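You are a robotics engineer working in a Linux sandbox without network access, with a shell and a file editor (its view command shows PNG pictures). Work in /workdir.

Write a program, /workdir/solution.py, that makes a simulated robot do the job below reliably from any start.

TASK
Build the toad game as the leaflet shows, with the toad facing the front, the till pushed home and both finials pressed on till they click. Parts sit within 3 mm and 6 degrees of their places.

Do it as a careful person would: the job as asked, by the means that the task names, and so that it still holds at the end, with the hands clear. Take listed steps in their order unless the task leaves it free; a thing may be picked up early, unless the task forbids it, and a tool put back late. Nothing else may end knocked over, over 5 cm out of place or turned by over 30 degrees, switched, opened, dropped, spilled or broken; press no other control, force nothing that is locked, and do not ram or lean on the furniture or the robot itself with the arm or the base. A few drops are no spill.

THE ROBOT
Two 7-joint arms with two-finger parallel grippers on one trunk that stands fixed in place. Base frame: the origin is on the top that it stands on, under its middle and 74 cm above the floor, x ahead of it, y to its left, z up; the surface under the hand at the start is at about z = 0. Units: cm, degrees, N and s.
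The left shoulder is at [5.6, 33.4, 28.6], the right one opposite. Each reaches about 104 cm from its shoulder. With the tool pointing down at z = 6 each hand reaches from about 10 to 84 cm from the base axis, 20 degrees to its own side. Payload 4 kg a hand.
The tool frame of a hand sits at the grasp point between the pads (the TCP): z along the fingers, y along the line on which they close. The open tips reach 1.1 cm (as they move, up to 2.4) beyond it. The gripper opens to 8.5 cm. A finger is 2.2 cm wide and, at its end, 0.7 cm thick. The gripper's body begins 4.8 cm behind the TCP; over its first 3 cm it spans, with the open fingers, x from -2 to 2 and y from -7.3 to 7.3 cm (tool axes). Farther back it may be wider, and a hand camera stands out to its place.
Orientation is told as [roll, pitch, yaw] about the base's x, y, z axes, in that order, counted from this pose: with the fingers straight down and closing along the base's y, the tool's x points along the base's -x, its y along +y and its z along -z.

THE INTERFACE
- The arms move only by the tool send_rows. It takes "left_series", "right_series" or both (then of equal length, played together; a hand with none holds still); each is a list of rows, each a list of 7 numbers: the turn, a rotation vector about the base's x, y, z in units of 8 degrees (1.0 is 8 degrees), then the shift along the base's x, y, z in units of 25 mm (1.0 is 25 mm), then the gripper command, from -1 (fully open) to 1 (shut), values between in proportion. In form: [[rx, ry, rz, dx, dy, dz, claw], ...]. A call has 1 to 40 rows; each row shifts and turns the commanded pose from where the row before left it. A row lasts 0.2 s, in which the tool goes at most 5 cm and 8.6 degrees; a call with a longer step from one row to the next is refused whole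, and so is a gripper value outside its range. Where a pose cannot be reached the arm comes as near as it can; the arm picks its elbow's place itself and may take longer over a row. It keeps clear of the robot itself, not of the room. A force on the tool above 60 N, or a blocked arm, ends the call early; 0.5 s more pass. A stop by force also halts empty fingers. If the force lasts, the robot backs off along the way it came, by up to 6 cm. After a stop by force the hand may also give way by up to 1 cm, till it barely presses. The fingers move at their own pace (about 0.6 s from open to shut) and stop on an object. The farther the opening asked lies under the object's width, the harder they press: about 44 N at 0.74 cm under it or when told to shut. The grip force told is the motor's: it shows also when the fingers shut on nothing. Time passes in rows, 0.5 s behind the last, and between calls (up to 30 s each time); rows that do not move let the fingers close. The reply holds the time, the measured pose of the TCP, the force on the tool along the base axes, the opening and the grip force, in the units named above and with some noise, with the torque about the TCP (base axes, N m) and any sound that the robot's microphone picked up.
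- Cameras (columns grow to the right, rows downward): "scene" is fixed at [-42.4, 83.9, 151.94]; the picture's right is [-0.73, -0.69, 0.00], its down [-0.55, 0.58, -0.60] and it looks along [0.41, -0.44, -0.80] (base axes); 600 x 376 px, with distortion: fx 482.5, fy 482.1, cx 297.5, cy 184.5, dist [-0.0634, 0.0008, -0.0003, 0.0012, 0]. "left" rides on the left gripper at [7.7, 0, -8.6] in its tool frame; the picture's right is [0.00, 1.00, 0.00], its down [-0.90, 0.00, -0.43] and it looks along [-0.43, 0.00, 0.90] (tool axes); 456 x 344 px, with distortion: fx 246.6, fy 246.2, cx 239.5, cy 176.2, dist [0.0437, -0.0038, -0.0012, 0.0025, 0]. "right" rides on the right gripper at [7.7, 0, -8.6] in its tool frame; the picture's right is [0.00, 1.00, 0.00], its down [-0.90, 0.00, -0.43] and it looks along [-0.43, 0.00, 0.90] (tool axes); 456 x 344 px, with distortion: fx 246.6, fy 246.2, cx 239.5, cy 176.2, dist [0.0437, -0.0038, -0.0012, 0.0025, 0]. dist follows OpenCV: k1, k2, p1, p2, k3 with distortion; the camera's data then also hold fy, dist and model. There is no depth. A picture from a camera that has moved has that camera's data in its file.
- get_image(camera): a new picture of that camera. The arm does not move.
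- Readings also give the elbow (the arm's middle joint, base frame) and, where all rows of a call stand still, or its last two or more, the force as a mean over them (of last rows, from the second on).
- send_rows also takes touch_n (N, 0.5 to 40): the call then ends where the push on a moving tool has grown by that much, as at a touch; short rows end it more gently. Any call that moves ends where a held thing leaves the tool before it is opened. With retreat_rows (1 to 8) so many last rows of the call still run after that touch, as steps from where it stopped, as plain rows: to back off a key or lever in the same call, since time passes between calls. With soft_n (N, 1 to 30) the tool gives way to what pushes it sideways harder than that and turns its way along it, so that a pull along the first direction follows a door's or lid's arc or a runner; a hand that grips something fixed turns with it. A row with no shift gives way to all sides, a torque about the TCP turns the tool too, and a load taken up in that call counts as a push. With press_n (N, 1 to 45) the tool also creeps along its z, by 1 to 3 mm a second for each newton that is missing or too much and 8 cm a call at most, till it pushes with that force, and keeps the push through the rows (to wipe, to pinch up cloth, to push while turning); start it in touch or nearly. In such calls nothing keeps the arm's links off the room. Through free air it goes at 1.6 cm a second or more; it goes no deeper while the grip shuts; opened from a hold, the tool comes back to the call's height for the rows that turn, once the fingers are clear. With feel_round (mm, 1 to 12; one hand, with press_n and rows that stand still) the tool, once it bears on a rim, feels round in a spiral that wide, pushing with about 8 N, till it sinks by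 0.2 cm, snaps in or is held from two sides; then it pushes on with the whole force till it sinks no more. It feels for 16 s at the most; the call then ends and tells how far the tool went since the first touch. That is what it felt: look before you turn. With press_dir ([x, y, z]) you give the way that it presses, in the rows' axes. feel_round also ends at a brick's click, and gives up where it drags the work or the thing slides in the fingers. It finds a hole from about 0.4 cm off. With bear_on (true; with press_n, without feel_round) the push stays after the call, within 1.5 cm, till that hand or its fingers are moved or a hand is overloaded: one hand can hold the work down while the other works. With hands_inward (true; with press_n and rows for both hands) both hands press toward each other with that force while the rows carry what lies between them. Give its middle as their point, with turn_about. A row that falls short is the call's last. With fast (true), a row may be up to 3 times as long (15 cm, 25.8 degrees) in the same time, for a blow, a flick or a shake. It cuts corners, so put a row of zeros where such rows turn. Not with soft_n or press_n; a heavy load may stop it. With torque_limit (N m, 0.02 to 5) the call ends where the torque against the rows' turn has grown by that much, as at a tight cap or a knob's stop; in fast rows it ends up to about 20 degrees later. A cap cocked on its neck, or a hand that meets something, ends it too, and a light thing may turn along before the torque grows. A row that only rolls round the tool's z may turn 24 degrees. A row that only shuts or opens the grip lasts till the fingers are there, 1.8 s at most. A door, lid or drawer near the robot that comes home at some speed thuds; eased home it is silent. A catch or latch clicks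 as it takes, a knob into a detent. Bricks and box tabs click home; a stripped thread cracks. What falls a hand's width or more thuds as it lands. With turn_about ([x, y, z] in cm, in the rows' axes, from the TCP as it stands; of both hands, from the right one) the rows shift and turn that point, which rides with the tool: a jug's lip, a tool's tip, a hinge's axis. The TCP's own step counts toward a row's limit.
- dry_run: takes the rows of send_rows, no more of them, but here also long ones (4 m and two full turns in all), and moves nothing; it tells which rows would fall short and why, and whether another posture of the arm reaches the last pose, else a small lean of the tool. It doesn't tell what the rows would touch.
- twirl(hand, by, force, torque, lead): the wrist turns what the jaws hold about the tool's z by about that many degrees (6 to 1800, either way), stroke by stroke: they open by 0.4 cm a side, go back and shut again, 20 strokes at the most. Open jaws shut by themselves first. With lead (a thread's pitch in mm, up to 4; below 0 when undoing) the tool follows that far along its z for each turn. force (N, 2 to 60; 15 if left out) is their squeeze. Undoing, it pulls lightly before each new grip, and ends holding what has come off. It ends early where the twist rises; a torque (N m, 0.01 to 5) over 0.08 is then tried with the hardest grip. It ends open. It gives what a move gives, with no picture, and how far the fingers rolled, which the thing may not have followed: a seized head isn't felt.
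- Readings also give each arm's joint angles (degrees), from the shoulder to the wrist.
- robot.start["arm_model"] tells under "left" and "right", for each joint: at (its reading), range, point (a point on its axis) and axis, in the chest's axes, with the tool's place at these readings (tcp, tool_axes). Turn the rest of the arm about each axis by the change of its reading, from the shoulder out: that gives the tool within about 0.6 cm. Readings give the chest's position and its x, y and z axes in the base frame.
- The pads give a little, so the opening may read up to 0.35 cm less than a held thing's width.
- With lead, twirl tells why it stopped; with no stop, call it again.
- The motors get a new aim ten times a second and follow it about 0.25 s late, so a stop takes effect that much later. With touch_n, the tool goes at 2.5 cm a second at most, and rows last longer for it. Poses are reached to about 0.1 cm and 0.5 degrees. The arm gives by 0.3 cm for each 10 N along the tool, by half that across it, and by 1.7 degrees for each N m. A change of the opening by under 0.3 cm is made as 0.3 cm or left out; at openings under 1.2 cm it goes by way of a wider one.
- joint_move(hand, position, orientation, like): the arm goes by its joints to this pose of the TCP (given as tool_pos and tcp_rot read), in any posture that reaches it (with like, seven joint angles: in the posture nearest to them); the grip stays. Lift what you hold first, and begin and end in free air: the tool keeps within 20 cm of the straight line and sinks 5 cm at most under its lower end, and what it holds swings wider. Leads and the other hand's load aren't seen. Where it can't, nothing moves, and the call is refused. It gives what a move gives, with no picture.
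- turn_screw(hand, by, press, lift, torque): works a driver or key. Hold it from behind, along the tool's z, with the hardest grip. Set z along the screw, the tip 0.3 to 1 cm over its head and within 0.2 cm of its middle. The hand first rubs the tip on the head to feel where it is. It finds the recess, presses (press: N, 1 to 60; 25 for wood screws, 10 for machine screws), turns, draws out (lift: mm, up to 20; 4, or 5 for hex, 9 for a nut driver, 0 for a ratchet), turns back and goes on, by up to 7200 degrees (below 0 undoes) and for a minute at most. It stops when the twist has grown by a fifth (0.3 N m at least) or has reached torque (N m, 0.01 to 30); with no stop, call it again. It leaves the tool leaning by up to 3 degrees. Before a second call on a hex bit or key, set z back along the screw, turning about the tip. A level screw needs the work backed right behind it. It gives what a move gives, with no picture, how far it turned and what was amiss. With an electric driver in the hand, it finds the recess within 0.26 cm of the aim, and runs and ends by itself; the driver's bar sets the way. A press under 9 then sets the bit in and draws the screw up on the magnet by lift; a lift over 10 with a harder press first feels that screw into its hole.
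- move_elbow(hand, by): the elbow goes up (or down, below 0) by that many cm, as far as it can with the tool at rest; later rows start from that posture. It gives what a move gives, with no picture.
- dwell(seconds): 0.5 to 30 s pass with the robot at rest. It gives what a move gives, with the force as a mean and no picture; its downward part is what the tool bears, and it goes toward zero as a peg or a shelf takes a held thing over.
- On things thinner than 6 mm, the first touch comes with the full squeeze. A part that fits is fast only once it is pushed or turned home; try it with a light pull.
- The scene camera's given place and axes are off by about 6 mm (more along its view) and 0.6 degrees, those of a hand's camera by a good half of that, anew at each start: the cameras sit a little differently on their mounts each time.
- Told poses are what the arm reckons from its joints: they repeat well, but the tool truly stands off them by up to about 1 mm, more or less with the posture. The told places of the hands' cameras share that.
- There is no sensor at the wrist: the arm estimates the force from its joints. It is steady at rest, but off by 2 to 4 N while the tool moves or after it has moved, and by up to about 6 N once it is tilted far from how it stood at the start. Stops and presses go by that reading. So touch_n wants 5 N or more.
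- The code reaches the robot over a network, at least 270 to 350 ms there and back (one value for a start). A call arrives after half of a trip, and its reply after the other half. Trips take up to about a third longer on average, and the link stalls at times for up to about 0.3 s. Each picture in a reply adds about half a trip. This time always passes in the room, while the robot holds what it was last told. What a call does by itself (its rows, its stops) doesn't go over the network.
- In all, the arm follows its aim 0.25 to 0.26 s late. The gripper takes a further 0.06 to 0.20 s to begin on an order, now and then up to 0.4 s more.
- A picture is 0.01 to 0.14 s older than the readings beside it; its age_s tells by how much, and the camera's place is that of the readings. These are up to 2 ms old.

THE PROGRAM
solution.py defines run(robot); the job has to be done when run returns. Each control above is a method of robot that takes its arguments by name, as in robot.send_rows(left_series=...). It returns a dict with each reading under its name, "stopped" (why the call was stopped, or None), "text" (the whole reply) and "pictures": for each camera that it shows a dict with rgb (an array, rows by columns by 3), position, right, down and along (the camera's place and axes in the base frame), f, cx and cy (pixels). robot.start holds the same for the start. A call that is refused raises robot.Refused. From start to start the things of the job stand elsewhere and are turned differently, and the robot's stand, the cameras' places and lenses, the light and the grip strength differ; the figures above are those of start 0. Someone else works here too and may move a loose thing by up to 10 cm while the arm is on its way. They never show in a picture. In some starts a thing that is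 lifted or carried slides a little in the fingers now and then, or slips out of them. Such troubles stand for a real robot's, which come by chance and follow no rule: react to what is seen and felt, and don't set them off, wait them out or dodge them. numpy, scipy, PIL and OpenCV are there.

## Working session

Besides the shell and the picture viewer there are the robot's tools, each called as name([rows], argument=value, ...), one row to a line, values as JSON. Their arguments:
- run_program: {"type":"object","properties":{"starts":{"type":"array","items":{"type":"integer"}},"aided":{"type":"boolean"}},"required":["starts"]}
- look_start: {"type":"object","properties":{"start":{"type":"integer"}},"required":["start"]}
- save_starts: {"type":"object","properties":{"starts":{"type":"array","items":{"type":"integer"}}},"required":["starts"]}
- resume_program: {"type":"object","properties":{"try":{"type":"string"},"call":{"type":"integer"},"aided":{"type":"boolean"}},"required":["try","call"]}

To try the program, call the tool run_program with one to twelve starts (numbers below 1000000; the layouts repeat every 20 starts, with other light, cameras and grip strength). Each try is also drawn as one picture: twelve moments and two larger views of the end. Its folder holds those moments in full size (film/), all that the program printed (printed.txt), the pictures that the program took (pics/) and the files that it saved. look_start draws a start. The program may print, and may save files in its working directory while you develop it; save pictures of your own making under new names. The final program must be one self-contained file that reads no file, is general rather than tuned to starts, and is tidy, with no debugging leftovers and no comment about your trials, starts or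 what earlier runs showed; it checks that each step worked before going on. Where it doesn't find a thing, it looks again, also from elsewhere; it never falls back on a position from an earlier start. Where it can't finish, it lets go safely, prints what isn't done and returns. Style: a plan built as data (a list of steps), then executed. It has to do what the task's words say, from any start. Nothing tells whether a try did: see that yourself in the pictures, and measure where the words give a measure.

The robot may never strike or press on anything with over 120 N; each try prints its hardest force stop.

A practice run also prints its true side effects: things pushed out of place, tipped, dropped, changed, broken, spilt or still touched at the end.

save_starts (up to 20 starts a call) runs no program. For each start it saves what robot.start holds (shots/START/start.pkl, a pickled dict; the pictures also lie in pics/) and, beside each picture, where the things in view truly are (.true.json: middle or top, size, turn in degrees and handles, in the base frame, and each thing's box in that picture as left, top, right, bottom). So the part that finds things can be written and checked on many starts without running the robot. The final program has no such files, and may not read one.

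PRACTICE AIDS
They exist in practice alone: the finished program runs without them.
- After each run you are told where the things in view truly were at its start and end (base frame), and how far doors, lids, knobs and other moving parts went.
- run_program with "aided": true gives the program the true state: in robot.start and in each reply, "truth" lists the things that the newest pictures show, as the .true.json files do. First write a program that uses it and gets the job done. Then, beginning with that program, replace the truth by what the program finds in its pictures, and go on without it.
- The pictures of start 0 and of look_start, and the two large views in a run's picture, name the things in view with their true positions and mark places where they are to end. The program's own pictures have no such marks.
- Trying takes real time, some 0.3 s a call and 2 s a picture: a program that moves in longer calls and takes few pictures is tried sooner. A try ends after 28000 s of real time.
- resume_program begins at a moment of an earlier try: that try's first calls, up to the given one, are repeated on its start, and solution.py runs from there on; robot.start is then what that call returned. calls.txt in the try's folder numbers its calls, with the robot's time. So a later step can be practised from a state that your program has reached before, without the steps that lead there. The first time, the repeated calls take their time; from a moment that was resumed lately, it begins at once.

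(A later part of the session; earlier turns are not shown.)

```bash
cd /workdir && ls && wc -l src/*.py && cat t5.py && cat src/a_base.py src/b_shape.py
```

```text
build.py
dev.py
ed.py
ex1.py
exp_small.py
geo.py
lib0.py
lib1.py
lib2.py
m1.py
m2.py
m3.py
m4.py
m5.py
m6.py
m7.py
m8.py
m9.py
mk.py
pics
runs
shots
solution.py
src
start0
t1.py
t2.py
t3.py
t4.py
t5.py
t6.py
t7.py
t8.py
t9.py
t_kin.py
tmp
viz.py
   85 src/a_base.py
  146 src/b_shape.py
  131 src/c2_parts.py
   61 src/c_models.py
  303 src/d_view.py
  182 src/e_scene.py
   72 src/k_kin.py
  151 src/l_arm.py
  124 src/m_plan.py
  167 src/n_job.py
  287 src/o_build.py
   80 src/z_dev.py
 1789 total
from dev import *
for s in eval(sys.argv[1]):
    sc=true_scene(s); r=Fake(s); arms=[Arm(r,'left'),Arm(r,'right')]; arms[0].parked=True; out=[]; t0=time.time()
    for step in PLAN:
        for k in range(4):
            Ps=[Planner(sc,arms,p,step,sc.cabinet) for p in sc.loose if p.kind is step.kind]
            if not Ps[0].can_seat():
                for d in np.arange(1,4.6,.5):
                    P=Planner(sc,arms,Ps[0].part,step,sc.cabinet@shift(0,d,0))
                    if clearance([Body(CABINET,P.cabinet)],P.around,1)>.3 and P.can_seat(): break
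                else: out.append('NOROOM'); break
                sc.furnishing['cabinet'].pose=P.cabinet; out.append(f'SHIFT {d}'); continue
            for n in 1,2,3:
                if c:=cheapest(P.carry(P.part.pose,n) for P in Ps): break
            if not c: out.append(f'{step.name}:NONE'); break
            P=[P for P in Ps if P.part is c.part][0]
            h=P.onward(c.arm,c.grip,n); lean=lambda h:slope(-(h.pose@c.grip.tool)[:3,2])
            if c.cost>3.2 or not h.seated or step.name=='till': out.append(f"{step.name.split()[-1][:3]}:{c.arm.side[0]}{c.cost:.1f}"+(f'/{lean(c.source):.0f}>{lean(h):.0f}' if lean(c.source)+lean(h)>1 else '')+(f' o{c.source.opening-c.grip.width:.1f}' if c.source.opening-c.grip.width<1.5 else '')+(f' p{h.opening-c.grip.width:.1f}' if h.opening-c.grip.width<1.5 else '')+('' if h.seated else f' @{h.pose[:2,3].round()}'))
            for a in arms: a.parked=a is not c.arm
            if h.seated: sc.loose.remove(c.part); sc.fitted.append(Thing(step.kind,step.seat)); break
            up=slope(h.pose[:3,2])<30
            c.part.pose=shift(*h.pose[:2,3],0) if up and step.kind.name=='finial' else h.pose
    print(s,f'{time.time()-t0:.0f}s',' | '.join(out),flush=True)
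"""Builds the toad game (sapo) with a two-armed robot.

Lengths are in cm, angles in degrees, forces in N; poses are 4 x 4 matrices.
"""
import itertools
from collections import namedtuple
from dataclasses import dataclass
from functools import cached_property, lru_cache

import cv2
import numpy as np
from scipy.spatial import ConvexHull
from scipy.spatial.transform import Rotation

# ---------------------------------------------------------------------------
# Poses
# ---------------------------------------------------------------------------

X, Y, Z = np.eye(3)
DOWN = np.diag([-1.0, 1.0, -1.0, 1.0])      # the tool with its fingers straight down
inv = np.linalg.inv


def length(v):
    return np.linalg.norm(v, axis=-1)


def unit(v):
    v = np.asarray(v, float)
    return v / np.maximum(length(v), 1e-12)[..., None]


def shift(*offset):
    pose = np.eye(4)
    pose[:3, 3] = np.ravel(offset)
    return pose


def turn(axis, angle=1.0):
    pose = np.eye(4)
    pose[:3, :3] = cv2.Rodrigues(np.radians(np.asarray(axis, float) * angle))[0]
    return pose


def about(point, motion):
    """The motion, carried out about a point instead of the origin."""
    return shift(point) @ motion @ shift(-np.asarray(point))


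def apply(pose, points):
    return np.asarray(points, float) @ pose[:3, :3].T + pose[:3, 3]


def rotvec(pose):
    return Rotation.from_matrix(pose[:3, :3]).as_rotvec(degrees=True)


def apart(a, b):
    """Distance and angle between two poses."""
    return length(a[:3, 3] - b[:3, 3]), length(rotvec(inv(a) @ b))


def blend(a, b, share):
    pose = turn(rotvec(b @ inv(a)), share) @ a
    pose[:3, 3] = a[:3, 3] + share * (b[:3, 3] - a[:3, 3])
    return pose


def align(a, b):
    """The least turn that takes direction a to direction b."""
    axis = np.cross(unit(a), unit(b))
    if length(axis) < 1e-8:
        return np.eye(4) if np.dot(a, b) > 0 else turn(unit(np.cross(a, [0.3, 0.5, 0.8])), 180)
    return turn(unit(axis), np.degrees(np.arctan2(length(axis), unit(a) @ unit(b))))


def heading(direction):
    return np.degrees(np.arctan2(direction[1], direction[0]))


def slope(direction):
    """Angle between a direction and the vertical."""
    return np.degrees(np.arccos(np.clip(unit(direction)[2], -1, 1)))


# ---------------------------------------------------------------------------
# Shapes
# ---------------------------------------------------------------------------

def box(xs, ys, zs):
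    return np.array(list(itertools.product(xs, ys, zs)), float)


def slab(profile, half):
    """A profile of (x, z) points, drawn out along y."""
    return np.array([(x, y, z) for x, z in profile for y in (-half, half)])


def lathe(profile, sides=16):
    """A profile of (radius, z) points, swept round z."""
    angles = np.linspace(0, 2 * np.pi, sides, endpoint=False)
    grow = 1 + (1 - np.cos(np.pi / sides)) * 2 / 3
    return np.array([(r * grow * np.cos(a), r * grow * np.sin(a), z) for r, z in profile for a in angles])


def ball(middle, radii, sides=14):
    angles = np.linspace(0, np.pi, sides // 2, endpoint=False) + np.pi / sides
    grow = 1 + (1 - np.cos(np.pi / sides)) * 2 / 3
    return lathe(grow * np.c_[np.sin(angles), np.cos(angles)], sides) * radii + middle


def rod(start, end, radius, sides=10):
    axis = np.subtract(end, start)
    return apply(shift(start) @ align(Z, axis), lathe([(radius, 0), (radius, length(axis))], sides))


def both_sides(*solids):
    return [solid * (side, 1, 1) for solid in solids for side in (-1, 1)]


Body = namedtuple("Body", "shape pose")
Patch = namedtuple("Patch", "colour points normal")
Edges = namedtuple("Edges", "points tangents first second colours")


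def mark(colour, outline):
    """A flat patch on a face, its outline counter-clockwise as seen from outside."""
    outline = np.array(outline, float)
    return Patch(colour, outline, unit(np.cross(outline[1] - outline[0], outline[2] - outline[1])))


class Shape:
    """A rigid thing: convex solids, listed by colour, and marks on them. Dark marks are holes."""

    def __init__(self, spacing, marks=(), **solids):
        self.spacing, self.marks = spacing, list(marks)
        self.hulls = [ConvexHull(solid) for group in solids.values() for solid in group]
        self.colours = np.array([colour for colour, group in solids.items() for _ in group])
        self.solids = [Patch(colour, hull.points[hull.vertices], None) for colour, hull in zip(self.colours, self.hulls)]
        planes = [np.unique(hull.equations.round(5), axis=0) for hull in self.hulls]
        self.planes = np.vstack(planes)
        self.starts = np.cumsum([0] + [len(p) for p in planes[:-1]])
        self.corners = np.vstack([solid.points for solid in self.solids])
        self.low, self.high = self.corners.min(0), self.corners.max(0)
        self.middle = (self.low + self.high) / 2
        self.radius = length(self.corners - self.middle).max()

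    def distance(self, points):
        """A lower bound of each point's distance, below zero inside."""
        heights = points @ self.planes[:, :3].T + self.planes[:, 3]
        return np.maximum.reduceat(heights, self.starts, axis=1).min(1)

    def entry(self, eye, targets):
        """At which share of the way from the eye to each target the ray enters, and the colour that it meets."""
        shares = np.full((len(targets), len(self.solids)), np.inf)
        near = length(np.cross(unit(targets - eye), self.middle - eye)) < self.radius
        if near.any():
            rates = ((targets[near] - eye) @ self.planes[:, :3].T + 1e-12).astype(np.float32)
            cuts = -(self.planes[:, :3] @ eye + self.planes[:, 3]).astype(np.float32) / rates
            enter = np.maximum.reduceat(np.where(rates < 0, cuts, -np.inf), self.starts, axis=1)
            leave = np.minimum.reduceat(np.where(rates > 0, cuts, np.inf), self.starts, axis=1)
            shares[near] = np.where((enter < leave) & (enter > 0), enter, np.inf)
        return shares.min(1), self.colours[shares.argmin(1)]

    def along(self, start, end, first, second, colour):
        count = max(1, round(length(end - start) / self.spacing), min(4, round(length(end - start) / 0.2)))
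        return [(start + share * (end - start), unit(end - start), first, second, colour)
                for share in (np.arange(count) + 0.5) / count]

    @cached_property
    def edges(self):
        """Points along the open edges, each with its two faces' normals."""
        rims, rows = [], []
        for hole in self.marks:
            if hole.colour == "dark":
                for start, end in zip(hole.points, np.roll(hole.points, -1, 0)):
                    rims += self.along(start, end, hole.normal, np.cross(hole.normal, unit(end - start)), "rim")
        for hull, solid in zip(self.hulls, self.solids):
            normals = hull.equations[:, :3]
            for face, neighbours in enumerate(hull.neighbors):
                for corner, other in enumerate(neighbours):
                    if other > face and normals[face] @ normals[other] < 0.99999:
                        start, end = hull.points[np.delete(hull.simplices[face], corner)]
                        rows += self.along(start, end, normals[face], normals[other], solid.colour)
        edges = Edges(*map(np.array, zip(*rims, *rows)))
        ways = edges.first + edges.second, edges.first - edges.second, edges.second - edges.first
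        keep = np.all([self.distance(edges.points + 0.02 * unit(way)) > -0.001 for way in ways], axis=0)
        keep[:len(rims)] = True
        return Edges(*(column[keep] for column in edges))

    @cached_property
    def skin(self):
        """Points spread over the surface."""
        points = [self.corners]
        for hull in self.hulls:
            for triangle in hull.points[hull.simplices]:
                steps = int(np.ceil(length(triangle - np.roll(triangle, 1, 0)).max() / self.spacing))
                i, j = np.triu_indices(steps + 1)
                points.append(np.c_[i, j - i, steps - j] @ triangle / steps)
        points = np.vstack(points)
        points = points[np.unique(np.round(points / self.spacing), axis=0, return_index=True)[1]]
        return points[self.distance(points) > -0.05]


def clearance(movers, obstacles, enough):
    """How far some bodies stay from others; it isn't worked out beyond what is enough."""
    least = enough
    for shape, pose in movers:
        middle = apply(pose, shape.middle)
        for other, place in obstacles:
            if length(apply(place, other.middle) - middle) < shape.radius + other.radius + enough:
                points = apply(inv(place) @ pose, shape.skin)
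                points = points[np.all((points > other.low - enough) & (points < other.high + enough), axis=1)]
                least = min(least, other.distance(points).min()) if len(points) else least
    return least


def lowest(shape, pose):
    return apply(pose, shape.corners)[:, 2].min()


def patches(bodies):
    """The bodies' solids and marks in their places, in the order in which they cover each other from above."""
    placed = []
    for shape, pose in bodies:
        solids = [solid._replace(points=apply(pose, solid.points)) for solid in shape.solids]
        placed += sorted(solids, key=lambda solid: solid.points[:, 2].max())
        placed += [Patch(colour, apply(pose, points), pose[:3, :3] @ normal) for colour, points, normal in shape.marks]
    return placed
```

```bash
cd /workdir && cat src/c_models.py src/c2_parts.py
```

```text
# ---------------------------------------------------------------------------
# The kit. Each thing's x runs to the right and its y to the back of the game.
# ---------------------------------------------------------------------------

DECK, POST_TOP = 7.0, 15.0
HOLES = [(x, y) for x in (-6, 6) for y in (4.6, 0.2, -4.2)] + [(0, -4.6)]
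HOLE_RADIUS = 1.1
RECESSES = [(0, 2.6, 1.88, 1.88)] + [(x, -4.2, 0.38, 0.78) for x in (-7.8, -4.2, 4.2, 7.8)]


def cabinet_shape():
    circle = lathe([(HOLE_RADIUS, DECK)], 20)
    square = np.array([(-1, -1, 0), (1, -1, 0), (1, 1, 0), (-1, 1, 0)])
    holes = ([mark("dark", circle + (x, y, 0)) for x, y in HOLES]
             + [mark("dark", square * (w, d, 0) + (x, y, DECK)) for x, y, w, d in RECESSES])
    low, tall = (DECK, 10.0), (DECK, POST_TOP)
    posts = both_sides(
        box((8.8, 11), (-9, -7.42), low), box((8.8, 9.42), (-7.42, -6.8), low),
        box((10.38, 11), (-7.42, -6.8), low), box((9.42, 11), (7.42, 9), tall),
        box((8.8, 9.42), (8.38, 9), tall), box((8.8, 9.42), (6.8, 7.42), tall),
        box((10.38, 11), (6.8, 7.42), tall))
    fittings = both_sides(box((1.8, 2.2), (-5.4, -3.8), (DECK, 8.6)), box((1.8, 2.2), (-5.4, -4.95), (8.6, 9.6)),
                          box((1.8, 2.2), (-4.25, -3.8), (8.6, 9.6)), rod((9.9, 7.9, POST_TOP), (9.9, 7.9, 15.8), 0.3))
    return Shape(0.4, holes, cream=[box((-11, 11), (-9, 9), (6.2, DECK))], brass=fittings,
                 green=posts + [box((-11, 11), (-9, 9), (0, 6.2))])


CABINET = cabinet_shape()


def fingertip(gap):
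    """How far the fingertips reach beyond the grasp point at this opening."""
    return np.sqrt(5.75 ** 2 - (gap / 2 - 0.57) ** 2) - 3.3


@lru_cache(None)
def gripper_shapes(gap):
    """The fingers and the rest of the hand, in the tool frame."""
    inner, tip = gap / 2, fingertip(gap)

    def link(start, end, width):
        ring = lathe([(0.65, 0)], 8)[:, :2]
        return apply(turn(Z, 90), slab(np.vstack([ring + start, ring + end]), width))

    knuckle, heel = (inner + 0.75, tip - 4.4), (inner + 2.35, tip - 4.9)
    crank = (np.interp(gap, (0, 2.5, 8.5), (5.3, 5.75, 6.25)), np.interp(gap, (0, 2.5, 8.5), (-6.0, -6.7, -8.4)))
    finger = [box((-1.1, 1.1), (inner, inner + 0.7), (tip - 3.75, tip)),
              box((-0.8, 0.8), (inner + 0.6, inner + 1.3), (tip - 4.4, tip - 0.7))]
    links = [link(knuckle, (1.32, -7.6), 1.95), link(knuckle, heel, 1.4), link(heel, crank, 1.4),
             link(crank, (3.1, -8.3), 1.0)]
    rest = [apply(turn(Z, 90), slab([(-2, -4.7), (2, -4.7), (4.1, -8), (-4.1, -8), (3.7, -10), (-3.7, -10)], 1.6)),
            lathe([(3.8, -9.8), (3.8, -22)], 12), lathe([(4.7, -22), (4.7, -35)], 12),
            box((-5.6, -3.3), (-1.8, 1.8), (-11.7, -8.1)), box((3.5, 8.1), (-4.8, 4.8), (-16.5, -13.6)),
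            slab([(6.4, -9.0), (8.8, -8.0), (9.8, -10.3), (7.4, -11.3), (3.5, -12.3), (3.5, -11.3)], 1.8)]

    def pair(solids):
        return [solid * (1, side, 1) for solid in solids for side in (-1, 1)]

    return Shape(0.35, black=pair(finger)), Shape(0.9, black=pair(links) + rest)


def toad_shape():
    head = apply(shift(0, -0.7, 4.6) @ turn(X, -25), ball((0, 0, 0), (1.3, 1.3, 0.5)))
    return Shape(0.2, brass=[box((-1.8, 1.8), (-1.8, 1.8), (0, 1.4)), ball((0, 0.55, 2.7), (1.5, 1.5, 1.25)),
                             ball((0, -0.95, 3.35), (1.4, 1.35, 0.33)), head,
                             *both_sides(ball((0.82, -0.1, 5.05), 0.32), ball((1.35, 0.8, 2), (0.45, 1, 0.58)),
                                         rod((1.3, -1.3, 1.4), (1.1, -0.8, 3), 0.28, 6))],
                 grey=[ball((0, -0.6, 3.9), (1.1, 1.1, 0.5))])


def mill_shape():
    blade = box((-1.68, 1.68), (-1.45, 1.45), (-0.1, 0.1))
    return Shape(0.2, brass=[rod((-2.7, 0, 0), (2.7, 0, 0), 0.23), apply(turn(X, 45), blade),
                             apply(turn(X, -45), blade)])


def bridge_shape():
    spokes = [np.array([np.cos(a), np.sin(a)]) for a in np.radians(np.arange(0, 181, 30))]
    arch = [slab([radius * spoke + (0, 1.7) for spoke in pair for radius in (1.5, 2.1)], 0.7)
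            for pair in zip(spokes, spokes[1:])]
    return Shape(0.2, brass=both_sides(box((1.5, 2.1), (-0.7, 0.7), (0, 1.7))) + arch)


def finial_shape():
    return Shape(0.2, brass=[lathe([(1.2, 0), (1.2, 1.1)], 24), lathe([(0.55, 1.1), (0.55, 1.8)], 12),
                             ball((0, 0, 2.35), 0.9, 20)])


def till_shape():
    frame = [box((-5, 5), (0, 6), (0, 0.3)), box((-5, 5), (5.6, 6), (0.3, 2.3)), box((-5, 5), (-0.58, 0.4), (0.02, 2.3)),
             *both_sides(box((4.6, 5), (0.4, 5.6), (0.3, 2.3)), box((1.5, 1.85), (0.4, 5.6), (0.3, 2.3)))]
    plate = [box((-5.6, 5.6), (-0.6, 0), (2.3, 3)), *both_sides(box((5, 5.6), (-0.6, 0), (0, 2.3)))]
    return Shape(0.3, wood=frame, red=plate, brass=[box((-0.8, 0.8), (-2.6, -0.58), (0.9, 2.1))])


def back_wall_shape():
    top = [(x, 8.3 - 0.75 * (x / 9.4) ** 2) for x in np.linspace(-9.4, 9.4, 9)]
    return Shape(0.4, red=[slab(top + [(9.4, 0), (-9.4, 0)], 0.4)])


def side_wall_shape():
    return Shape(0.4, red=[slab([(-7.4, 0), (7.4, 0), (7.4, 7.6), (5, 7.6), (-7.4, 2.85)], 0.4)])


TOAD, MILL, BRIDGE, FINIAL, TILL = toad_shape(), mill_shape(), bridge_shape(), finial_shape(), till_shape()
BACK_WALL, SIDE_WALL = back_wall_shape(), side_wall_shape()
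BOARD = Shape(0.6, tray=[box((-10, 10), (-11.5, 11.5), (0, 0.8)), box((-10, 10), (11, 11.5), (0.8, 2))])
RACK = Shape(0.6, tray=[box((-11, 11), (-8.5, 8.5), (0, 0.8))]
             + both_sides(*[box((3.2, 5.8), (y + 0.45 * s, y + 0.9 * s), (0.8, 2.2)) for y in (-5.5, 0, 5.5) for s in (-1, 1)]))
LEAFLET = Shape(1.5, paper=[apply(turn(Z, 90), slab([(-9.65, 0), (9.65, 26.5), (9.65, 0)], 21))])
STAND = Shape(1.5, black=[lathe([(4.5, 0), (4.5, 8)]), box((-9, 5), (-2.6, 2.6), (6, 9)), rod((0, 0, 8), (-5, 0, 60), 2.5),
                          *[lathe([(5.6, 0), (5.6, 35)]) + (6, y, 0) for y in (-33, 33)]])


def resting(shape, rotation):
    """The pose in which a shape, so turned, stands on z = 0 with its middle over the origin."""
    middle = apply(rotation, shape.middle)
    return shift(-middle[0], -middle[1], -apply(rotation, shape.corners)[:, 2].min()) @ rotation


Grip = namedtuple("Grip", "tool width effort")


def grips(pinch, across, width, bite, leans=(0,), rolls=(0, 180), effort=0.0):
    """Tool poses in a part's frame. The pads close on the pinch point; their tips pass it by the bite."""
    tools = [shift(pinch) @ turn(across, lean) @ align(Y, across) @ DOWN @ turn(Z, roll)
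             for lean in leans for roll in rolls]
    return [Grip(tool @ shift(0, 0, bite - fingertip(width)), width, effort) for tool in tools]


def wall_grips(x, z, effort=0.0):
    """Grips so far off a wall's middle that the hand's camera sees the nearer end down to its foot."""
    roll = [180 if x > 0 else 0]
    return (grips((x, 0, z), Y, 0.8, 1.2, rolls=roll, effort=effort)
            + grips((x, 0, z + 1), Y, 0.8, 0.8, (-12, 12), roll, effort + 2))


SAME, HALF_TURN = np.eye(4), turn(Z, 180)
ANY_LEAN = range(-120, 121, 15)


@dataclass(eq=False)
class Kind:
    name: str
    shape: Shape
    colours: list                       # the colours by which it is found
    rests: tuple = ((SAME, 360),)       # the ways it can lie, upright first, each with its range of headings
    grips: tuple = ()
    twins: tuple = (SAME,)              # the turns that leave it the same
    count: int = 1
    steady: float = 0                   # the tilt from which it rocks back upright


FURNISHING = {kind.name: kind for kind in [
    Kind("cabinet", CABINET, ["cream", "dark", "green"]), Kind("board", BOARD, ["tray"], [(SAME, 180)]),
    Kind("rack", RACK, ["tray"], [(SAME, 180)]), Kind("leaflet", LEAFLET, ["paper"])]}
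KINDS = {kind.name: kind for kind in [
    Kind("toad", TOAD, ["brass"], steady=10,
         rests=[(turn(*tilt), 360) for tilt in ((X, 0), (X, -86), (X, 80), (Y, 90), (Y, -90))],
         grips=grips((0, 0, 1.4), X, 3.6, 0.62, ANY_LEAN)),
    Kind("mill", MILL, ["brass"], [(SAME, 180)], twins=[SAME, HALF_TURN],
         grips=grips((0, 0, 0), X, 5.4, 0.85) + grips((0, 0, 0), X, 5.4, 0.6, (0, -15, 15), effort=0.5)
         + grips((0, 0, 0), Y, 2.2, 0.3, effort=2)),
    Kind("bridge", BRIDGE, ["brass"], [(SAME, 180), (turn(X, 90), 360)], twins=[SAME, HALF_TURN], count=2,
         grips=grips((0, 0, 3.4), Y, 1.4, 1.2, (0, -15, 15)) + grips((0, 0, 3.4), Y, 1.4, 0.3, effort=1.5)
         + grips((0, 0, 1.3), X, 4.2, 0.4, ANY_LEAN, effort=2)),
    Kind("back wall", BACK_WALL, ["red"], [(SAME, 180), (turn(X, 90), 360)],
         wall_grips(-3.8, 4) + wall_grips(3.8, 4)),
    Kind("side wall", SIDE_WALL, ["red"], [(SAME, 360), (turn(X, 90), 360), (turn(X, -90), 360)], count=2,
         grips=wall_grips(1.8, 3.6) + wall_grips(-1.6, 3.3, effort=1)),
    Kind("finial", FINIAL, ["brass"], [(SAME, 1), (turn(X, 101), 360)], count=2, steady=20,
         twins=[turn(Z, angle) for angle in range(0, 360, 30)],
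         grips=grips((0, 0, 0.65), X, 2.4, 0.45) + grips((0, 0, 0.8), X, 2.4, 0.4, (-58, -65), effort=1)
         + grips((0, 0, 0.8), X, 2.4, 0.4, (-73, -100), effort=3)),
    Kind("till", TILL, ["red", "brass"],
         grips=grips((0, -2.3, 1.5), X, 1.6, 0.65, (0, 10)) + grips((0, 3, 2), X, 3.7, 0.5, range(-30, 31, 15), effort=1))]}

# seat:   the part's place in the cabinet's frame
# gates:  how far short of the seat it enters a socket, a groove or an opening
# beside: a shift that sets it on the rim instead, to feel how deep it lies in the fingers
Step = namedtuple("Step", "name kind seat action gates beside", defaults=[None])
PLAN = [
    Step("toad", KINDS["toad"], shift(0, 2.6, 6.4), "set in", [0.6], (0.35, 0.35, 0)),
    Step("mill", KINDS["mill"], shift(0, -4.6, 8.8), "set in", [1.03], (0, 0.55, 0)),
    Step("left bridge", KINDS["bridge"], shift(-6, -4.2, 6.4), "set in", [0.6], (0, 0.45, 0)),
    Step("right bridge", KINDS["bridge"], shift(6, -4.2, 6.4), "set in", [0.6], (0, 0.45, 0)),
    Step("back wall", KINDS["back wall"], shift(0, 7.9, DECK), "slide down", [8]),
    Step("left side wall", KINDS["side wall"], shift(-9.9, 0, DECK) @ turn(Z, 90), "slide down", [8, 3]),
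    Step("right side wall", KINDS["side wall"], shift(9.9, 0, DECK) @ turn(Z, 90), "slide down", [8, 3]),
    Step("left finial", KINDS["finial"], shift(-9.9, 7.9, POST_TOP), "press on", [0.8], (0, 0.6, 0)),
    Step("right finial", KINDS["finial"], shift(9.9, 7.9, POST_TOP), "press on", [0.8], (0, 0.6, 0)),
    Step("till", KINDS["till"], shift(0, -9.5, 1.7), "push home", [5.5])]
```

```bash
cd /workdir && cat src/d_view.py src/e_scene.py
```

```text
# ---------------------------------------------------------------------------
# Pictures
# ---------------------------------------------------------------------------

# Each material is a line of tones (log red/green, log blue/green), counted from
# the deck's cream, and the width of that line. Gloss draws a tone toward grey.
MATERIALS = {
    "cream": ([(-0.03, 0.08), (0.07, -0.12)], 0.06),
    "wood": ([(0.24, -0.12), (0.42, -0.5)], 0.06),
    "table": ([(0.3, 0.2), (0.68, -0.22), (0.87, -0.85)], 0.09),
    "brass": ([(0.25, -0.8), (0.5, -1.3), (0.9, -2.2)], 0.12),
    "green": ([(-0.6, 0.1), (-0.8, -0.35), (-1.5, -0.25)], 0.18),
    "red": ([(1.0, 0.4), (1.5, 0), (2.4, 0)], 0.15),
    "grey": ([(-0.1, 0.42), (-0.2, 0.55)], 0.1)}
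LOOKS = {"tray": "wood", "paper": "grey", "rim": "cream"}
CREAM = np.array([0.2, -0.62])
TONE_STEP, TONE_LIMIT = 0.025, 2.5


def material_table():
    """For each tone, the chance of each material."""
    axis = np.arange(-TONE_LIMIT, TONE_LIMIT + TONE_STEP, TONE_STEP)
    tones = np.stack(np.meshgrid(axis, axis, indexing="ij"), -1)
    scores = []
    for line, width in MATERIALS.values():
        points = np.vstack([np.linspace(a, b, 12) for a, b in zip(line, line[1:])])
        scores.append((1 + (length(tones[:, :, None] - points).min(2) / width) ** 2 / 6) ** -4)
    return np.float32(scores / np.sum(scores, 0))


MATERIAL_TABLE = material_table()


def small_motion(values):
    """A shift (three values) and a turn (three more) as one pose."""
    return shift(values[:3]) @ turn(values[3:6])


def sample(image, pixels):
    """The image's values at pixel places given as rows x columns x 2; zero outside."""
    return cv2.remap(image, pixels.astype(np.float32), None, cv2.INTER_LINEAR)


def fill(canvas, corners, value):
    outline = cv2.convexHull(np.int32(np.clip(corners, -4000, 4000) * 16))
    cv2.fillConvexPoly(canvas, outline, value, shift=4)


def camera_pose(picture):
    pose = shift(picture["position"])
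    pose[:3, :3] = Rotation.from_matrix(np.array([picture["right"], picture["down"], picture["along"]]).T).as_matrix()
    return pose


class Camera:
    """What is known of a hand camera: its told mount, that mount's error and its colour cast."""

    def __init__(self, picture, tool):
        self.mount = inv(tool) @ camera_pose(picture)
        self.error, self.cream, self.calibrated = np.eye(4), CREAM, False


class View:
    """One picture from a hand camera, with the hand as it then stood."""

    def __init__(self, picture, camera, gap):
        self.camera, self.told = camera, camera_pose(picture)
        self.tool = self.told @ inv(camera.mount)
        self.hand = [Body(shape, self.tool) for shape in gripper_shapes(round(gap, 1))]
        self.focal = np.array([picture["f"], picture.get("fy", picture["f"])])
        self.centre = np.array([picture["cx"], picture["cy"]])
        self.dist = np.array(picture.get("dist", np.zeros(5)), float)
        self.light = cv2.GaussianBlur(((picture["rgb"].astype(np.float32) + 0.5) / 256) ** 2.2, (0, 0), 0.6)
        logs = np.log(self.light + 0.002)
        self.tones = logs[..., [0, 2]] - logs[..., [1]]
        self.develop()

    def develop(self):
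        """Applies the camera's calibration and sorts the pixels by material."""
        self.pose = self.told @ self.camera.error
        self.eye = self.pose[:3, 3]
        cells = np.rint((np.clip(self.tones - self.camera.cream, -TONE_LIMIT, TONE_LIMIT) + TONE_LIMIT) / TONE_STEP)
        chance = dict(zip(MATERIALS, MATERIAL_TABLE[:, cells[..., 0].astype(int), cells[..., 1].astype(int)]))
        brightness = self.light[..., 1]
        deck = np.average(brightness, weights=chance["cream"] * brightness + 1e-9)
        chance["dark"] = 1 / (1 + (brightness / np.float32(0.25 * deck)) ** 4)
        chance["cream"] = chance["rim"] = chance["cream"] * (1 - chance["dark"])
        chance["paper"] = chance["grey"] * np.clip(brightness / 0.1 - 1, 0, 1)
        chance["tray"] = chance["wood"] + chance["brass"] + chance["red"]
        chance["brass"] = np.maximum(chance["brass"], 0.45 * np.clip(10 * self.light[..., 0] - 7.5, 0, 1))
        self.chance = chance
        self.open = 1 - self.covered(patches(self.hand), 3)

    def project(self, points):
        local = (points - self.eye) @ self.pose[:3, :3]
        x, y = np.clip(np.moveaxis(local[..., :2] / np.maximum(local[..., 2:], 1e-3), -1, 0), -3, 3)
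        k1, k2, p1, p2, k3 = self.dist
        r = np.minimum(x * x + y * y, 2)
        gain = 1 + r * (k1 + r * (k2 + r * k3))
        return np.stack([x * gain + 2 * p1 * x * y + p2 * (r + 2 * x * x),
                         y * gain + 2 * p2 * x * y + p1 * (r + 2 * y * y)], -1) * self.focal + self.centre

    def covered(self, solids, margin):
        """One where these solids, grown by some pixels, show in the picture, else zero."""
        canvas = np.zeros(self.light.shape[:2], np.float32)
        for solid in solids:
            if np.min((solid.points - self.eye) @ self.pose[:3, 2]) > 1:
                fill(canvas, self.project(solid.points), 1.0)
        return cv2.dilate(canvas, np.ones((2 * margin + 1,) * 2, np.uint8))


# ---------------------------------------------------------------------------
# Finding things by their coloured silhouettes
# ---------------------------------------------------------------------------

Match = namedtuple("Match", "score share seen pose")


class Evidence:
    """What some views show round a place, laid out on a level grid through it.

    Pixels that the hand or the given solids cover count neither for nor against anything.
    """

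    def __init__(self, views, solids, middle, half, cell):
        self.middle, self.cell = np.array(middle, float), cell
        self.half = np.ceil(np.broadcast_to(half, 2) / cell).astype(int)
        xs, ys = (np.arange(-n, n + 1) * cell for n in self.half)
        self.grid = np.stack(np.meshgrid(xs, ys, 0.0), -1)[:, :, 0] + middle
        self.layers = []
        for view in views:
            pixels = view.project(self.grid)
            known = sample(view.open * (1 - view.covered(solids, 1)), pixels)
            if known.any():
                self.layers.append((view, pixels, known, {}))

    @staticmethod
    def votes(layer, colour):
        view, pixels, known, cache = layer
        if colour not in cache:
            cache[colour] = known * (1.75 * sample(view.chance[colour], pixels) - 0.75)
        return cache[colour]

    def blobs(self, colour, area):
        """Middles of the patches of this colour on which the views agree, the largest first."""
        votes = sum(self.votes(layer, colour) for layer in self.layers)
        seen = sum(layer[2] for layer in self.layers)
        _, _, stats, middles = cv2.connectedComponentsWithStats(
            np.uint8(votes > np.maximum(0.4 * seen, 0.4) * np.ones(self.grid.shape[:2])))
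        areas = stats[:, cv2.CC_STAT_AREA] * self.cell ** 2
        return [self.middle + np.r_[(middles[label] - self.half) * self.cell, 0]
                for label in 1 + np.argsort(-areas[1:]) if areas[label] > area]

    def match(self, group, pose, colours, span):
        """Slides a group of bodies from a pose by up to span; gives the best fit of their colours."""
        drawing = patches(Body(shape, pose @ place) for shape, place in group)
        corners = np.vstack([patch.points for patch in drawing])
        ends = np.cumsum([len(patch.points) for patch in drawing])[:-1]
        steps = np.ceil(np.broadcast_to(span, 2) / self.cell).astype(int)
        total, stencils = np.zeros(2 * steps[::-1] + 1, np.float32), []
        for layer in self.layers:
            eye = layer[0].eye
            cast = eye + (corners - eye) * (eye[2] - self.middle[2]) / np.maximum(eye[2] - corners[:, 2:], 1)
            cells = (cast - self.middle)[:, :2] / self.cell + self.half
            low = np.maximum(np.floor(cells.min(0)), steps).astype(int)
            high = np.minimum(np.ceil(cells.max(0)) + 1, 2 * self.half + 1 - steps).astype(int)
            if np.any(high <= low):
                continue
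            canvas = np.zeros(3 * (high - low)[::-1], np.uint8)
            for patch, corners_here in zip(drawing, np.split(3 * (cells - low) + 1, ends)):
                if patch.normal is None or patch.normal @ (eye - patch.points[0]) > 0:
                    fill(canvas, corners_here, colours.index(patch.colour) + 1 if patch.colour in colours else 0)
            canvas = canvas[1::3, 1::3]
            window = np.s_[low[1] - steps[1]:high[1] + steps[1], low[0] - steps[0]:high[0] + steps[0]]
            for number, colour in enumerate(colours, 1):
                stencil = np.float32(canvas == number)
                if stencil.any():
                    total += cv2.matchTemplate(self.votes(layer, colour)[window], stencil, cv2.TM_CCORR)
            stencils.append((layer[2][window], canvas > 0))
        row, column = np.unravel_index(total.argmax(), total.shape)
        seen = sum(known[row:, column:][:len(used), :len(used.T)][used].sum() for known, used in stencils)
        whole = max((used.sum() for _, used in stencils), default=0)
        offset = (np.array([column, row]) - steps) * self.cell
        return Match(total.max() * self.cell ** 2, total.max() / (seen + 1), seen / (whole + 1), shift(*offset, 0) @ pose)


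# ---------------------------------------------------------------------------
# Measuring things by their edges
# ---------------------------------------------------------------------------

Outline = namedtuple("Outline", "points pixels normals weights")
Measure = namedtuple("Measure", "values doubts support")


def outline(shape, pose, view, blockers):
    """The points where a view shows a shape's outline against another colour; their pixels, normals and colours."""
    edges, eye = shape.edges, apply(inv(pose), view.eye)
    rays = eye - edges.points
    chosen = np.flatnonzero((rays * edges.first).sum(1) * (rays * edges.second).sum(1) < 0)
    pixels = view.project(apply(pose, edges.points[chosen]))
    chosen = chosen[np.all((pixels > 5) & (pixels < np.array(view.light.shape[1::-1]) - 6), axis=1)]
    points, tangents, first, second, colours = (column[chosen] for column in edges)
    across = np.cross(rays[chosen], tangents)
    beside = points + 0.006 * across * np.sign((across * (first + second)).sum(1, keepdims=True))
    hits = [other.entry(apply(inv(place), view.eye), apply(inv(place) @ pose, np.vstack([points, beside])))
            for other, place in [Body(shape, pose), *view.hand, *blockers]]
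    shares, met = (np.array(column) for column in zip(*hits))
    backdrop = np.where(np.isfinite(shares.min(0)), met[shares.argmin(0), np.arange(2 * len(points))], "")
    ranges = length(rays[chosen])
    clear = (shares.min(0)[:len(points)] > 1 - 0.06 / ranges) & (backdrop[len(points):] != colours)
    clear &= length(across) > 0.2 * ranges
    pixels, ahead, outside = (view.project(apply(pose, places[clear])) for places in (
        points, points + 0.01 * tangents, beside))
    normals = unit((ahead - pixels)[:, ::-1] * (1, -1))
    normals *= np.sign(((outside - pixels) * normals).sum(1, keepdims=True))
    return points[clear], pixels, normals, colours[clear]


def trace(shape, pose, view, blockers, reach):
    """Looks across the expected outline, so many pixels each way, for the edge of the thing's colour."""
    points, pixels, normals, colours = outline(shape, pose, view, blockers)
    offsets, weights = np.zeros(len(points)), np.zeros(len(points))
    steps = np.arange(-reach - 2.5, reach + 2.6, 0.5)
    for colour in set(colours):
        own = colours == colour
        places = pixels[own, None] + steps[:, None] * normals[own, None]
        light, chance = sample(view.light, places), sample(view.chance[colour], places)
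        tone = np.exp(np.insert(MATERIALS[LOOKS.get(colour, colour)][0][1] + view.camera.cream, 1, 0))
        rise = light[:, 2:] - light[:, :-2]
        rise = length(rise - 0.75 * (rise @ unit(tone))[..., None] * unit(tone))[:, 3:-3]
        before, peak, after = rise[:, :-2], rise[:, 1:-1], rise[:, 2:]
        fitting = (0.05 + chance[:, :-10]) * (1.1 - chance[:, 10:])
        merit = (peak >= before) * (peak > after) * peak * fitting * (1 - 0.4 * (steps[5:-5] / reach) ** 2)
        best = np.arange(len(merit)), merit.argmax(1)
        bend = np.minimum(before[best] - 2 * peak[best] + after[best], -1e-9)
        offsets[own] = steps[5:-5][best[1]] + np.clip(0.25 * (before[best] - after[best]) / bend, -0.25, 0.25)
        grain = 0.0015 + 0.01 * light.mean((1, 2))
        weights[own] = (merit[best] > 0) * fitting[best] / (1 + (grain / (peak[best] + 1e-9)) ** 2)
    return Outline(points, pixels + offsets[:, None] * normals, normals, weights)


def measure(shape, views, placing, spreads, blockers=(), reaches=(5, 2.5, 1.5)):
    """The values at which placing(values, view) lays the shape's outline on the pictures' edges.

    The spreads tell how far each value is expected to lie from zero.
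    """
    spreads = np.array(spreads, float)
    free = np.flatnonzero(spreads)
    values = np.zeros(len(spreads))
    for reach in reaches:
        traces = [trace(shape, placing(values, view), view, blockers, reach) for view in views]

        def misses(trial):
            return np.concatenate([((view.project(apply(placing(trial, view), t.points)) - t.pixels) * t.normals).sum(1)
                                   for view, t in zip(views, traces)])

        miss = misses(values)
        slopes = np.array([misses(values + 0.01 * step) - miss for step in np.diag(spreads)[free]]).T / 0.01
        trust = np.concatenate([t.weights * 300 / (20 + t.weights.sum()) for t in traces])
        change = np.zeros(len(free))
        for width in np.geomspace(reach, 0.25 * reach, 6):
            closeness = 1 / (1 + ((miss + slopes @ change) / width) ** 2) ** 2
            weighted = slopes.T * trust * closeness
            normal = weighted @ slopes + np.eye(len(free))
            change = np.linalg.solve(normal, -weighted @ miss - values[free] / spreads[free])
        values[free] += change * spreads[free]
    doubts = np.zeros(len(spreads))
    doubts[free] = np.sqrt(np.diag(inv(normal))) * spreads[free]
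    near = np.abs(miss + slopes @ change) < 1
    return Measure(values, doubts, np.concatenate([t.weights for t in traces])[near].sum() / (len(miss) + 5))


def nudged(body, values):
    """A body's pose after a small motion about its middle, along the base's axes."""
    return about(apply(body.pose, body.shape.middle), small_motion(values)) @ body.pose


def settle(body, views, spreads, blockers=(), reaches=(5, 2.5, 1.5)):
    """A body's pose as its edges in the views give it, and how well they support it."""
    found = measure(body.shape, views, lambda values, view: nudged(body, values), spreads, blockers, reaches)
    return nudged(body, found.values), found


def calibrate(camera, views, cabinet):
    """Finds a camera's mount error and colour cast, and the cabinet's pose. False if the views disagree."""
    def placing(values, view):
        sway = values[12 + 6 * views.index(view):][:6]
        return view.pose @ inv(view.pose @ small_motion(values[6:12] + sway)) @ nudged(cabinet, values)

    spreads = [1, 1, 0, 0, 0, 3] + [0.4] * 6 + [0.03] * 6 * len(views)
    found = measure(CABINET, views, placing, spreads, (), (9, 6, 3, 2, 1.5))
    if found.support < 0.5:
        return False
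    cabinet.pose = nudged(cabinet, found.values)
    deck = apply(cabinet.pose, [[(x, y, DECK) for x in np.linspace(-4, 4, 9) for y in (-8, -2, -1, 0, 6, 7, 8)]])
    tones = np.vstack([sample(view.tones, view.project(deck))[sample(view.open, view.project(deck)) > 0.99]
                       for view in views])
    camera.error, camera.cream = camera.error @ small_motion(found.values[6:12]), np.median(tones, axis=0)
    for view in views:
        view.develop()
    return True


# ---------------------------------------------------------------------------
# What is on the table
# ---------------------------------------------------------------------------

class Thing:
    """A part or a piece of the furnishing, and where it was last seen."""

    def __init__(self, kind, pose):
        self.kind, self.shape, self.pose, self.lost = kind, kind.shape, pose, False

    def __iter__(self):
        return iter((self.shape, self.pose))

    @property
    def middle(self):
        return apply(self.pose, self.shape.middle)


class Fitted(Thing):
    """A part in its seat: it goes where the cabinet goes."""

    def __init__(self, kind, seat, cabinet):
        self.kind, self.shape, self.seat, self.cabinet = kind, kind.shape, seat, cabinet

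    @property
    def pose(self):
        return self.cabinet.pose @ self.seat


def solids_of(bodies, above=-np.inf):
    return [patch for patch in patches(bodies) if patch.normal is None and patch.points[:, 2].max() > above]


def best_match(evidence, group, poses, colours, span):
    return max((evidence.match(group, pose, colours, span) for pose in poses), key=lambda match: match.score)


def sharpen(kind, group, match, views, solids, turns):
    """Searches finely round a rough match."""
    radius = kind.shape.radius
    for span in (0.3 * radius, 0.1 * radius):
        middle = apply(match.pose, kind.shape.middle)
        evidence = Evidence(views, solids, middle, 2 * radius, min(0.25, radius / 22))
        poses = [about(middle, turn(Z, angle)) @ match.pose for angle in turns]
        match, turns = best_match(evidence, group, poses, kind.colours, span), np.divide(turns, 3)
    return match


def identify(kind, views, solids, place):
    """The way in which a part of this kind, resting near a place, explains the pixels best."""
    group, radius, rough = [Body(kind.shape, SAME)], kind.shape.radius, []
    for rotation, period in kind.rests:
        rest = resting(kind.shape, rotation)
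        evidence = Evidence(views, solids, place + apply(rest, kind.shape.middle), 2.5 * radius + 2, radius / 12)
        poses = [shift(place) @ turn(Z, angle) @ rest for angle in range(0, period, 15)]
        rough.append(best_match(evidence, group, poses, kind.colours, 2 + radius / 4))
    return sharpen(kind, group, max(rough, key=lambda match: match.score), views, solids, (-10, -5, 0, 5, 10))


def sun_contrast(pose, views, blockers):
    """How much yellower than the wall between them the sun's rays are; None if that face isn't seen."""
    spokes = [(r * np.cos(a), -0.4, 1.3 + r * np.sin(a))
              for r in np.linspace(2.5, 5.5, 7) for a in np.radians(np.arange(60, 121, 10))]
    points, on_ray = apply(pose, spokes), np.arange(len(spokes)) % 7 % 2 == 1
    contrasts = []
    for view in views:
        pixels = view.project(points)[None]
        seen = sample(view.open, pixels)[0] > 0.99
        for shape, place in blockers:
            seen &= shape.entry(apply(inv(place), view.eye), apply(inv(place), points))[0] > 1
        if -unit(view.eye - points[0]) @ pose[:3, 1] > 0.2 and seen.mean() > 0.5:
            redness = sample(view.tones, pixels)[0, :, 0]
            contrasts.append(np.mean(redness[seen & ~on_ray]) - np.mean(redness[seen & on_ray]))
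    return max(contrasts, default=None)


class Scene:
    """The furnishing, the loose parts and the parts already fitted to the cabinet."""

    def __init__(self):
        self.furnishing, self.loose, self.fitted = {}, [], {}

    @property
    def cabinet(self):
        return self.furnishing["cabinet"].pose

    def game(self):
        """The cabinet and what is fitted to it, in the cabinet's frame."""
        return [Body(CABINET, SAME)] + [Body(part.shape, part.seat) for part in self.fitted.values()]

    def bodies(self, *without):
        things = [*self.furnishing.values(), *self.loose, *self.fitted.values()]
        return [Body(*thing) for thing in things if thing not in without]

    def ground(self, point):
        """Height of what a part would stand on here."""
        tops = [0.0]
        for name, top in ("board", 0.8), ("rack", 0.8), ("cabinet", DECK):
            if name in self.furnishing:
                shape, pose = self.furnishing[name]
                if np.all(np.abs(apply(inv(pose), point)[:2]) < shape.corners.max(0)[:2]):
                    tops.append(top)
        return max(tops)

    def missing(self):
        known = [part.kind.name for part in [*self.loose, *self.fitted.values()]]
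        return [kind for name, kind in KINDS.items() if known.count(name) < kind.count]

    def agreement(self, thing, views, span=0.5):
        """How well the views bear out that a thing is still where it was."""
        radius = thing.shape.radius
        others = solids_of(self.bodies(thing), lowest(*thing) + 1)
        evidence = Evidence(views, others, thing.middle, 2 * radius, min(0.25, radius / 22))
        return evidence.match([Body(thing.shape, SAME)], thing.pose, thing.kind.colours, span)

    def gone(self, thing, views):
        match = self.agreement(thing, views)
        return match.seen > 0.5 and match.share < 0.15

    def find_furnishing(self, kind, views):
        """Searches the whole table for the cabinet, a tray or the leaflet."""
        old = self.furnishing.get(kind.name)
        group = self.game() if kind.shape is CABINET else [Body(kind.shape, SAME)]
        solids = solids_of(self.loose, DECK) if kind.shape is CABINET else solids_of(self.bodies(old))
        x = 58 if kind.shape is LEAFLET else 33
        evidence = Evidence(views, solids, (x, 0, kind.shape.middle[2]), (50, 80), 0.7)
        poses = [shift(x, 0, 0) @ turn(Z, angle) for angle in range(0, kind.rests[0][1], 10)]
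        match = best_match(evidence, group, poses, kind.colours, (20, 50))
        flips = [match, match._replace(pose=match.pose @ HALF_TURN)][:1 + (kind.shape is CABINET)]
        match = max((sharpen(kind, group, flip, views, solids, (-6, -3, 0, 3, 6)) for flip in flips),
                    key=lambda flip: flip.score)
        if match.share > 0.25 and match.seen > 0.3:
            rim_near = kind.shape is BOARD and match.pose[0, 1] < 0
            thing = self.furnishing.setdefault(kind.name, Thing(kind, SAME))
            thing.pose, thing.lost = match.pose @ HALF_TURN if rim_near else match.pose, False
            return True
        return False

    def find_parts(self, views, around, half):
        """Searches round a place for the parts whose whereabouts aren't known, the best fits first."""
        for colour in "red", "brass":
            count = None
            while count != len(self.loose) and (wanted := [kind for kind in self.missing() if kind.colours[0] == colour]):
                count, spots = len(self.loose), self.spots(views, colour, around, half)[:2 * len(wanted) + 3]
                fits = [(identify(kind, views, *spot), kind, number) for number, spot in enumerate(spots) for kind in wanted]
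                used = set()
                for match, kind, number in sorted(fits, key=lambda fit: -fit[0].score):
                    if number not in used and kind in self.missing() and match.share > 0.25:
                        used.add(number)
                        again = self.agreement(Thing(kind, match.pose), views)
                        if again.score > 0.6 * match.score and again.seen > 0.5:
                            self.loose.append(Thing(kind, again.pose))

    def spots(self, views, colour, around, half):
        """Places with pixels of a colour that nothing known explains, each with the solids that may hide it."""
        found = []
        for level in 0, DECK:
            solids = solids_of(self.bodies(), level + 1) + solids_of(self.loose)
            for place in Evidence(views, solids, (*around[:2], level + 2), half, 0.25).blobs(colour, 1):
                if abs(self.ground(place) - level) < 1:
                    found.append((solids, np.r_[place[:2], self.ground(place)]))
        return found

    def refine(self, thing, views):
        """Brings a thing's pose in line with its edges; gives how well they support it."""
        upright = slope(thing.pose[:3, 2]) < 3
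        spreads = (0.4, 0.4, 0, 0, 0, 6) if upright else (0.4, 0.4, 0.12, 4, 4, 8)
        thing.pose, found = settle(thing, views, spreads, self.bodies(thing))
        if thing.shape is FINIAL and not upright:
            thing.pose = thing.pose @ turn(Z, heading(thing.pose[2]) - 90)
        return found.support

    def find_sun(self, wall, views):
        """Turns the back wall's pose so that its front is the face with the sun. False if no face is seen."""
        front, back = (sun_contrast(wall.pose @ flip, views, self.bodies(wall)) for flip in (SAME, HALF_TURN))
        if front is None and back is None:
            return False
        if (0.3 if back is None else back) > (0.3 if front is None else front):
            wall.pose = wall.pose @ HALF_TURN
        return True
```

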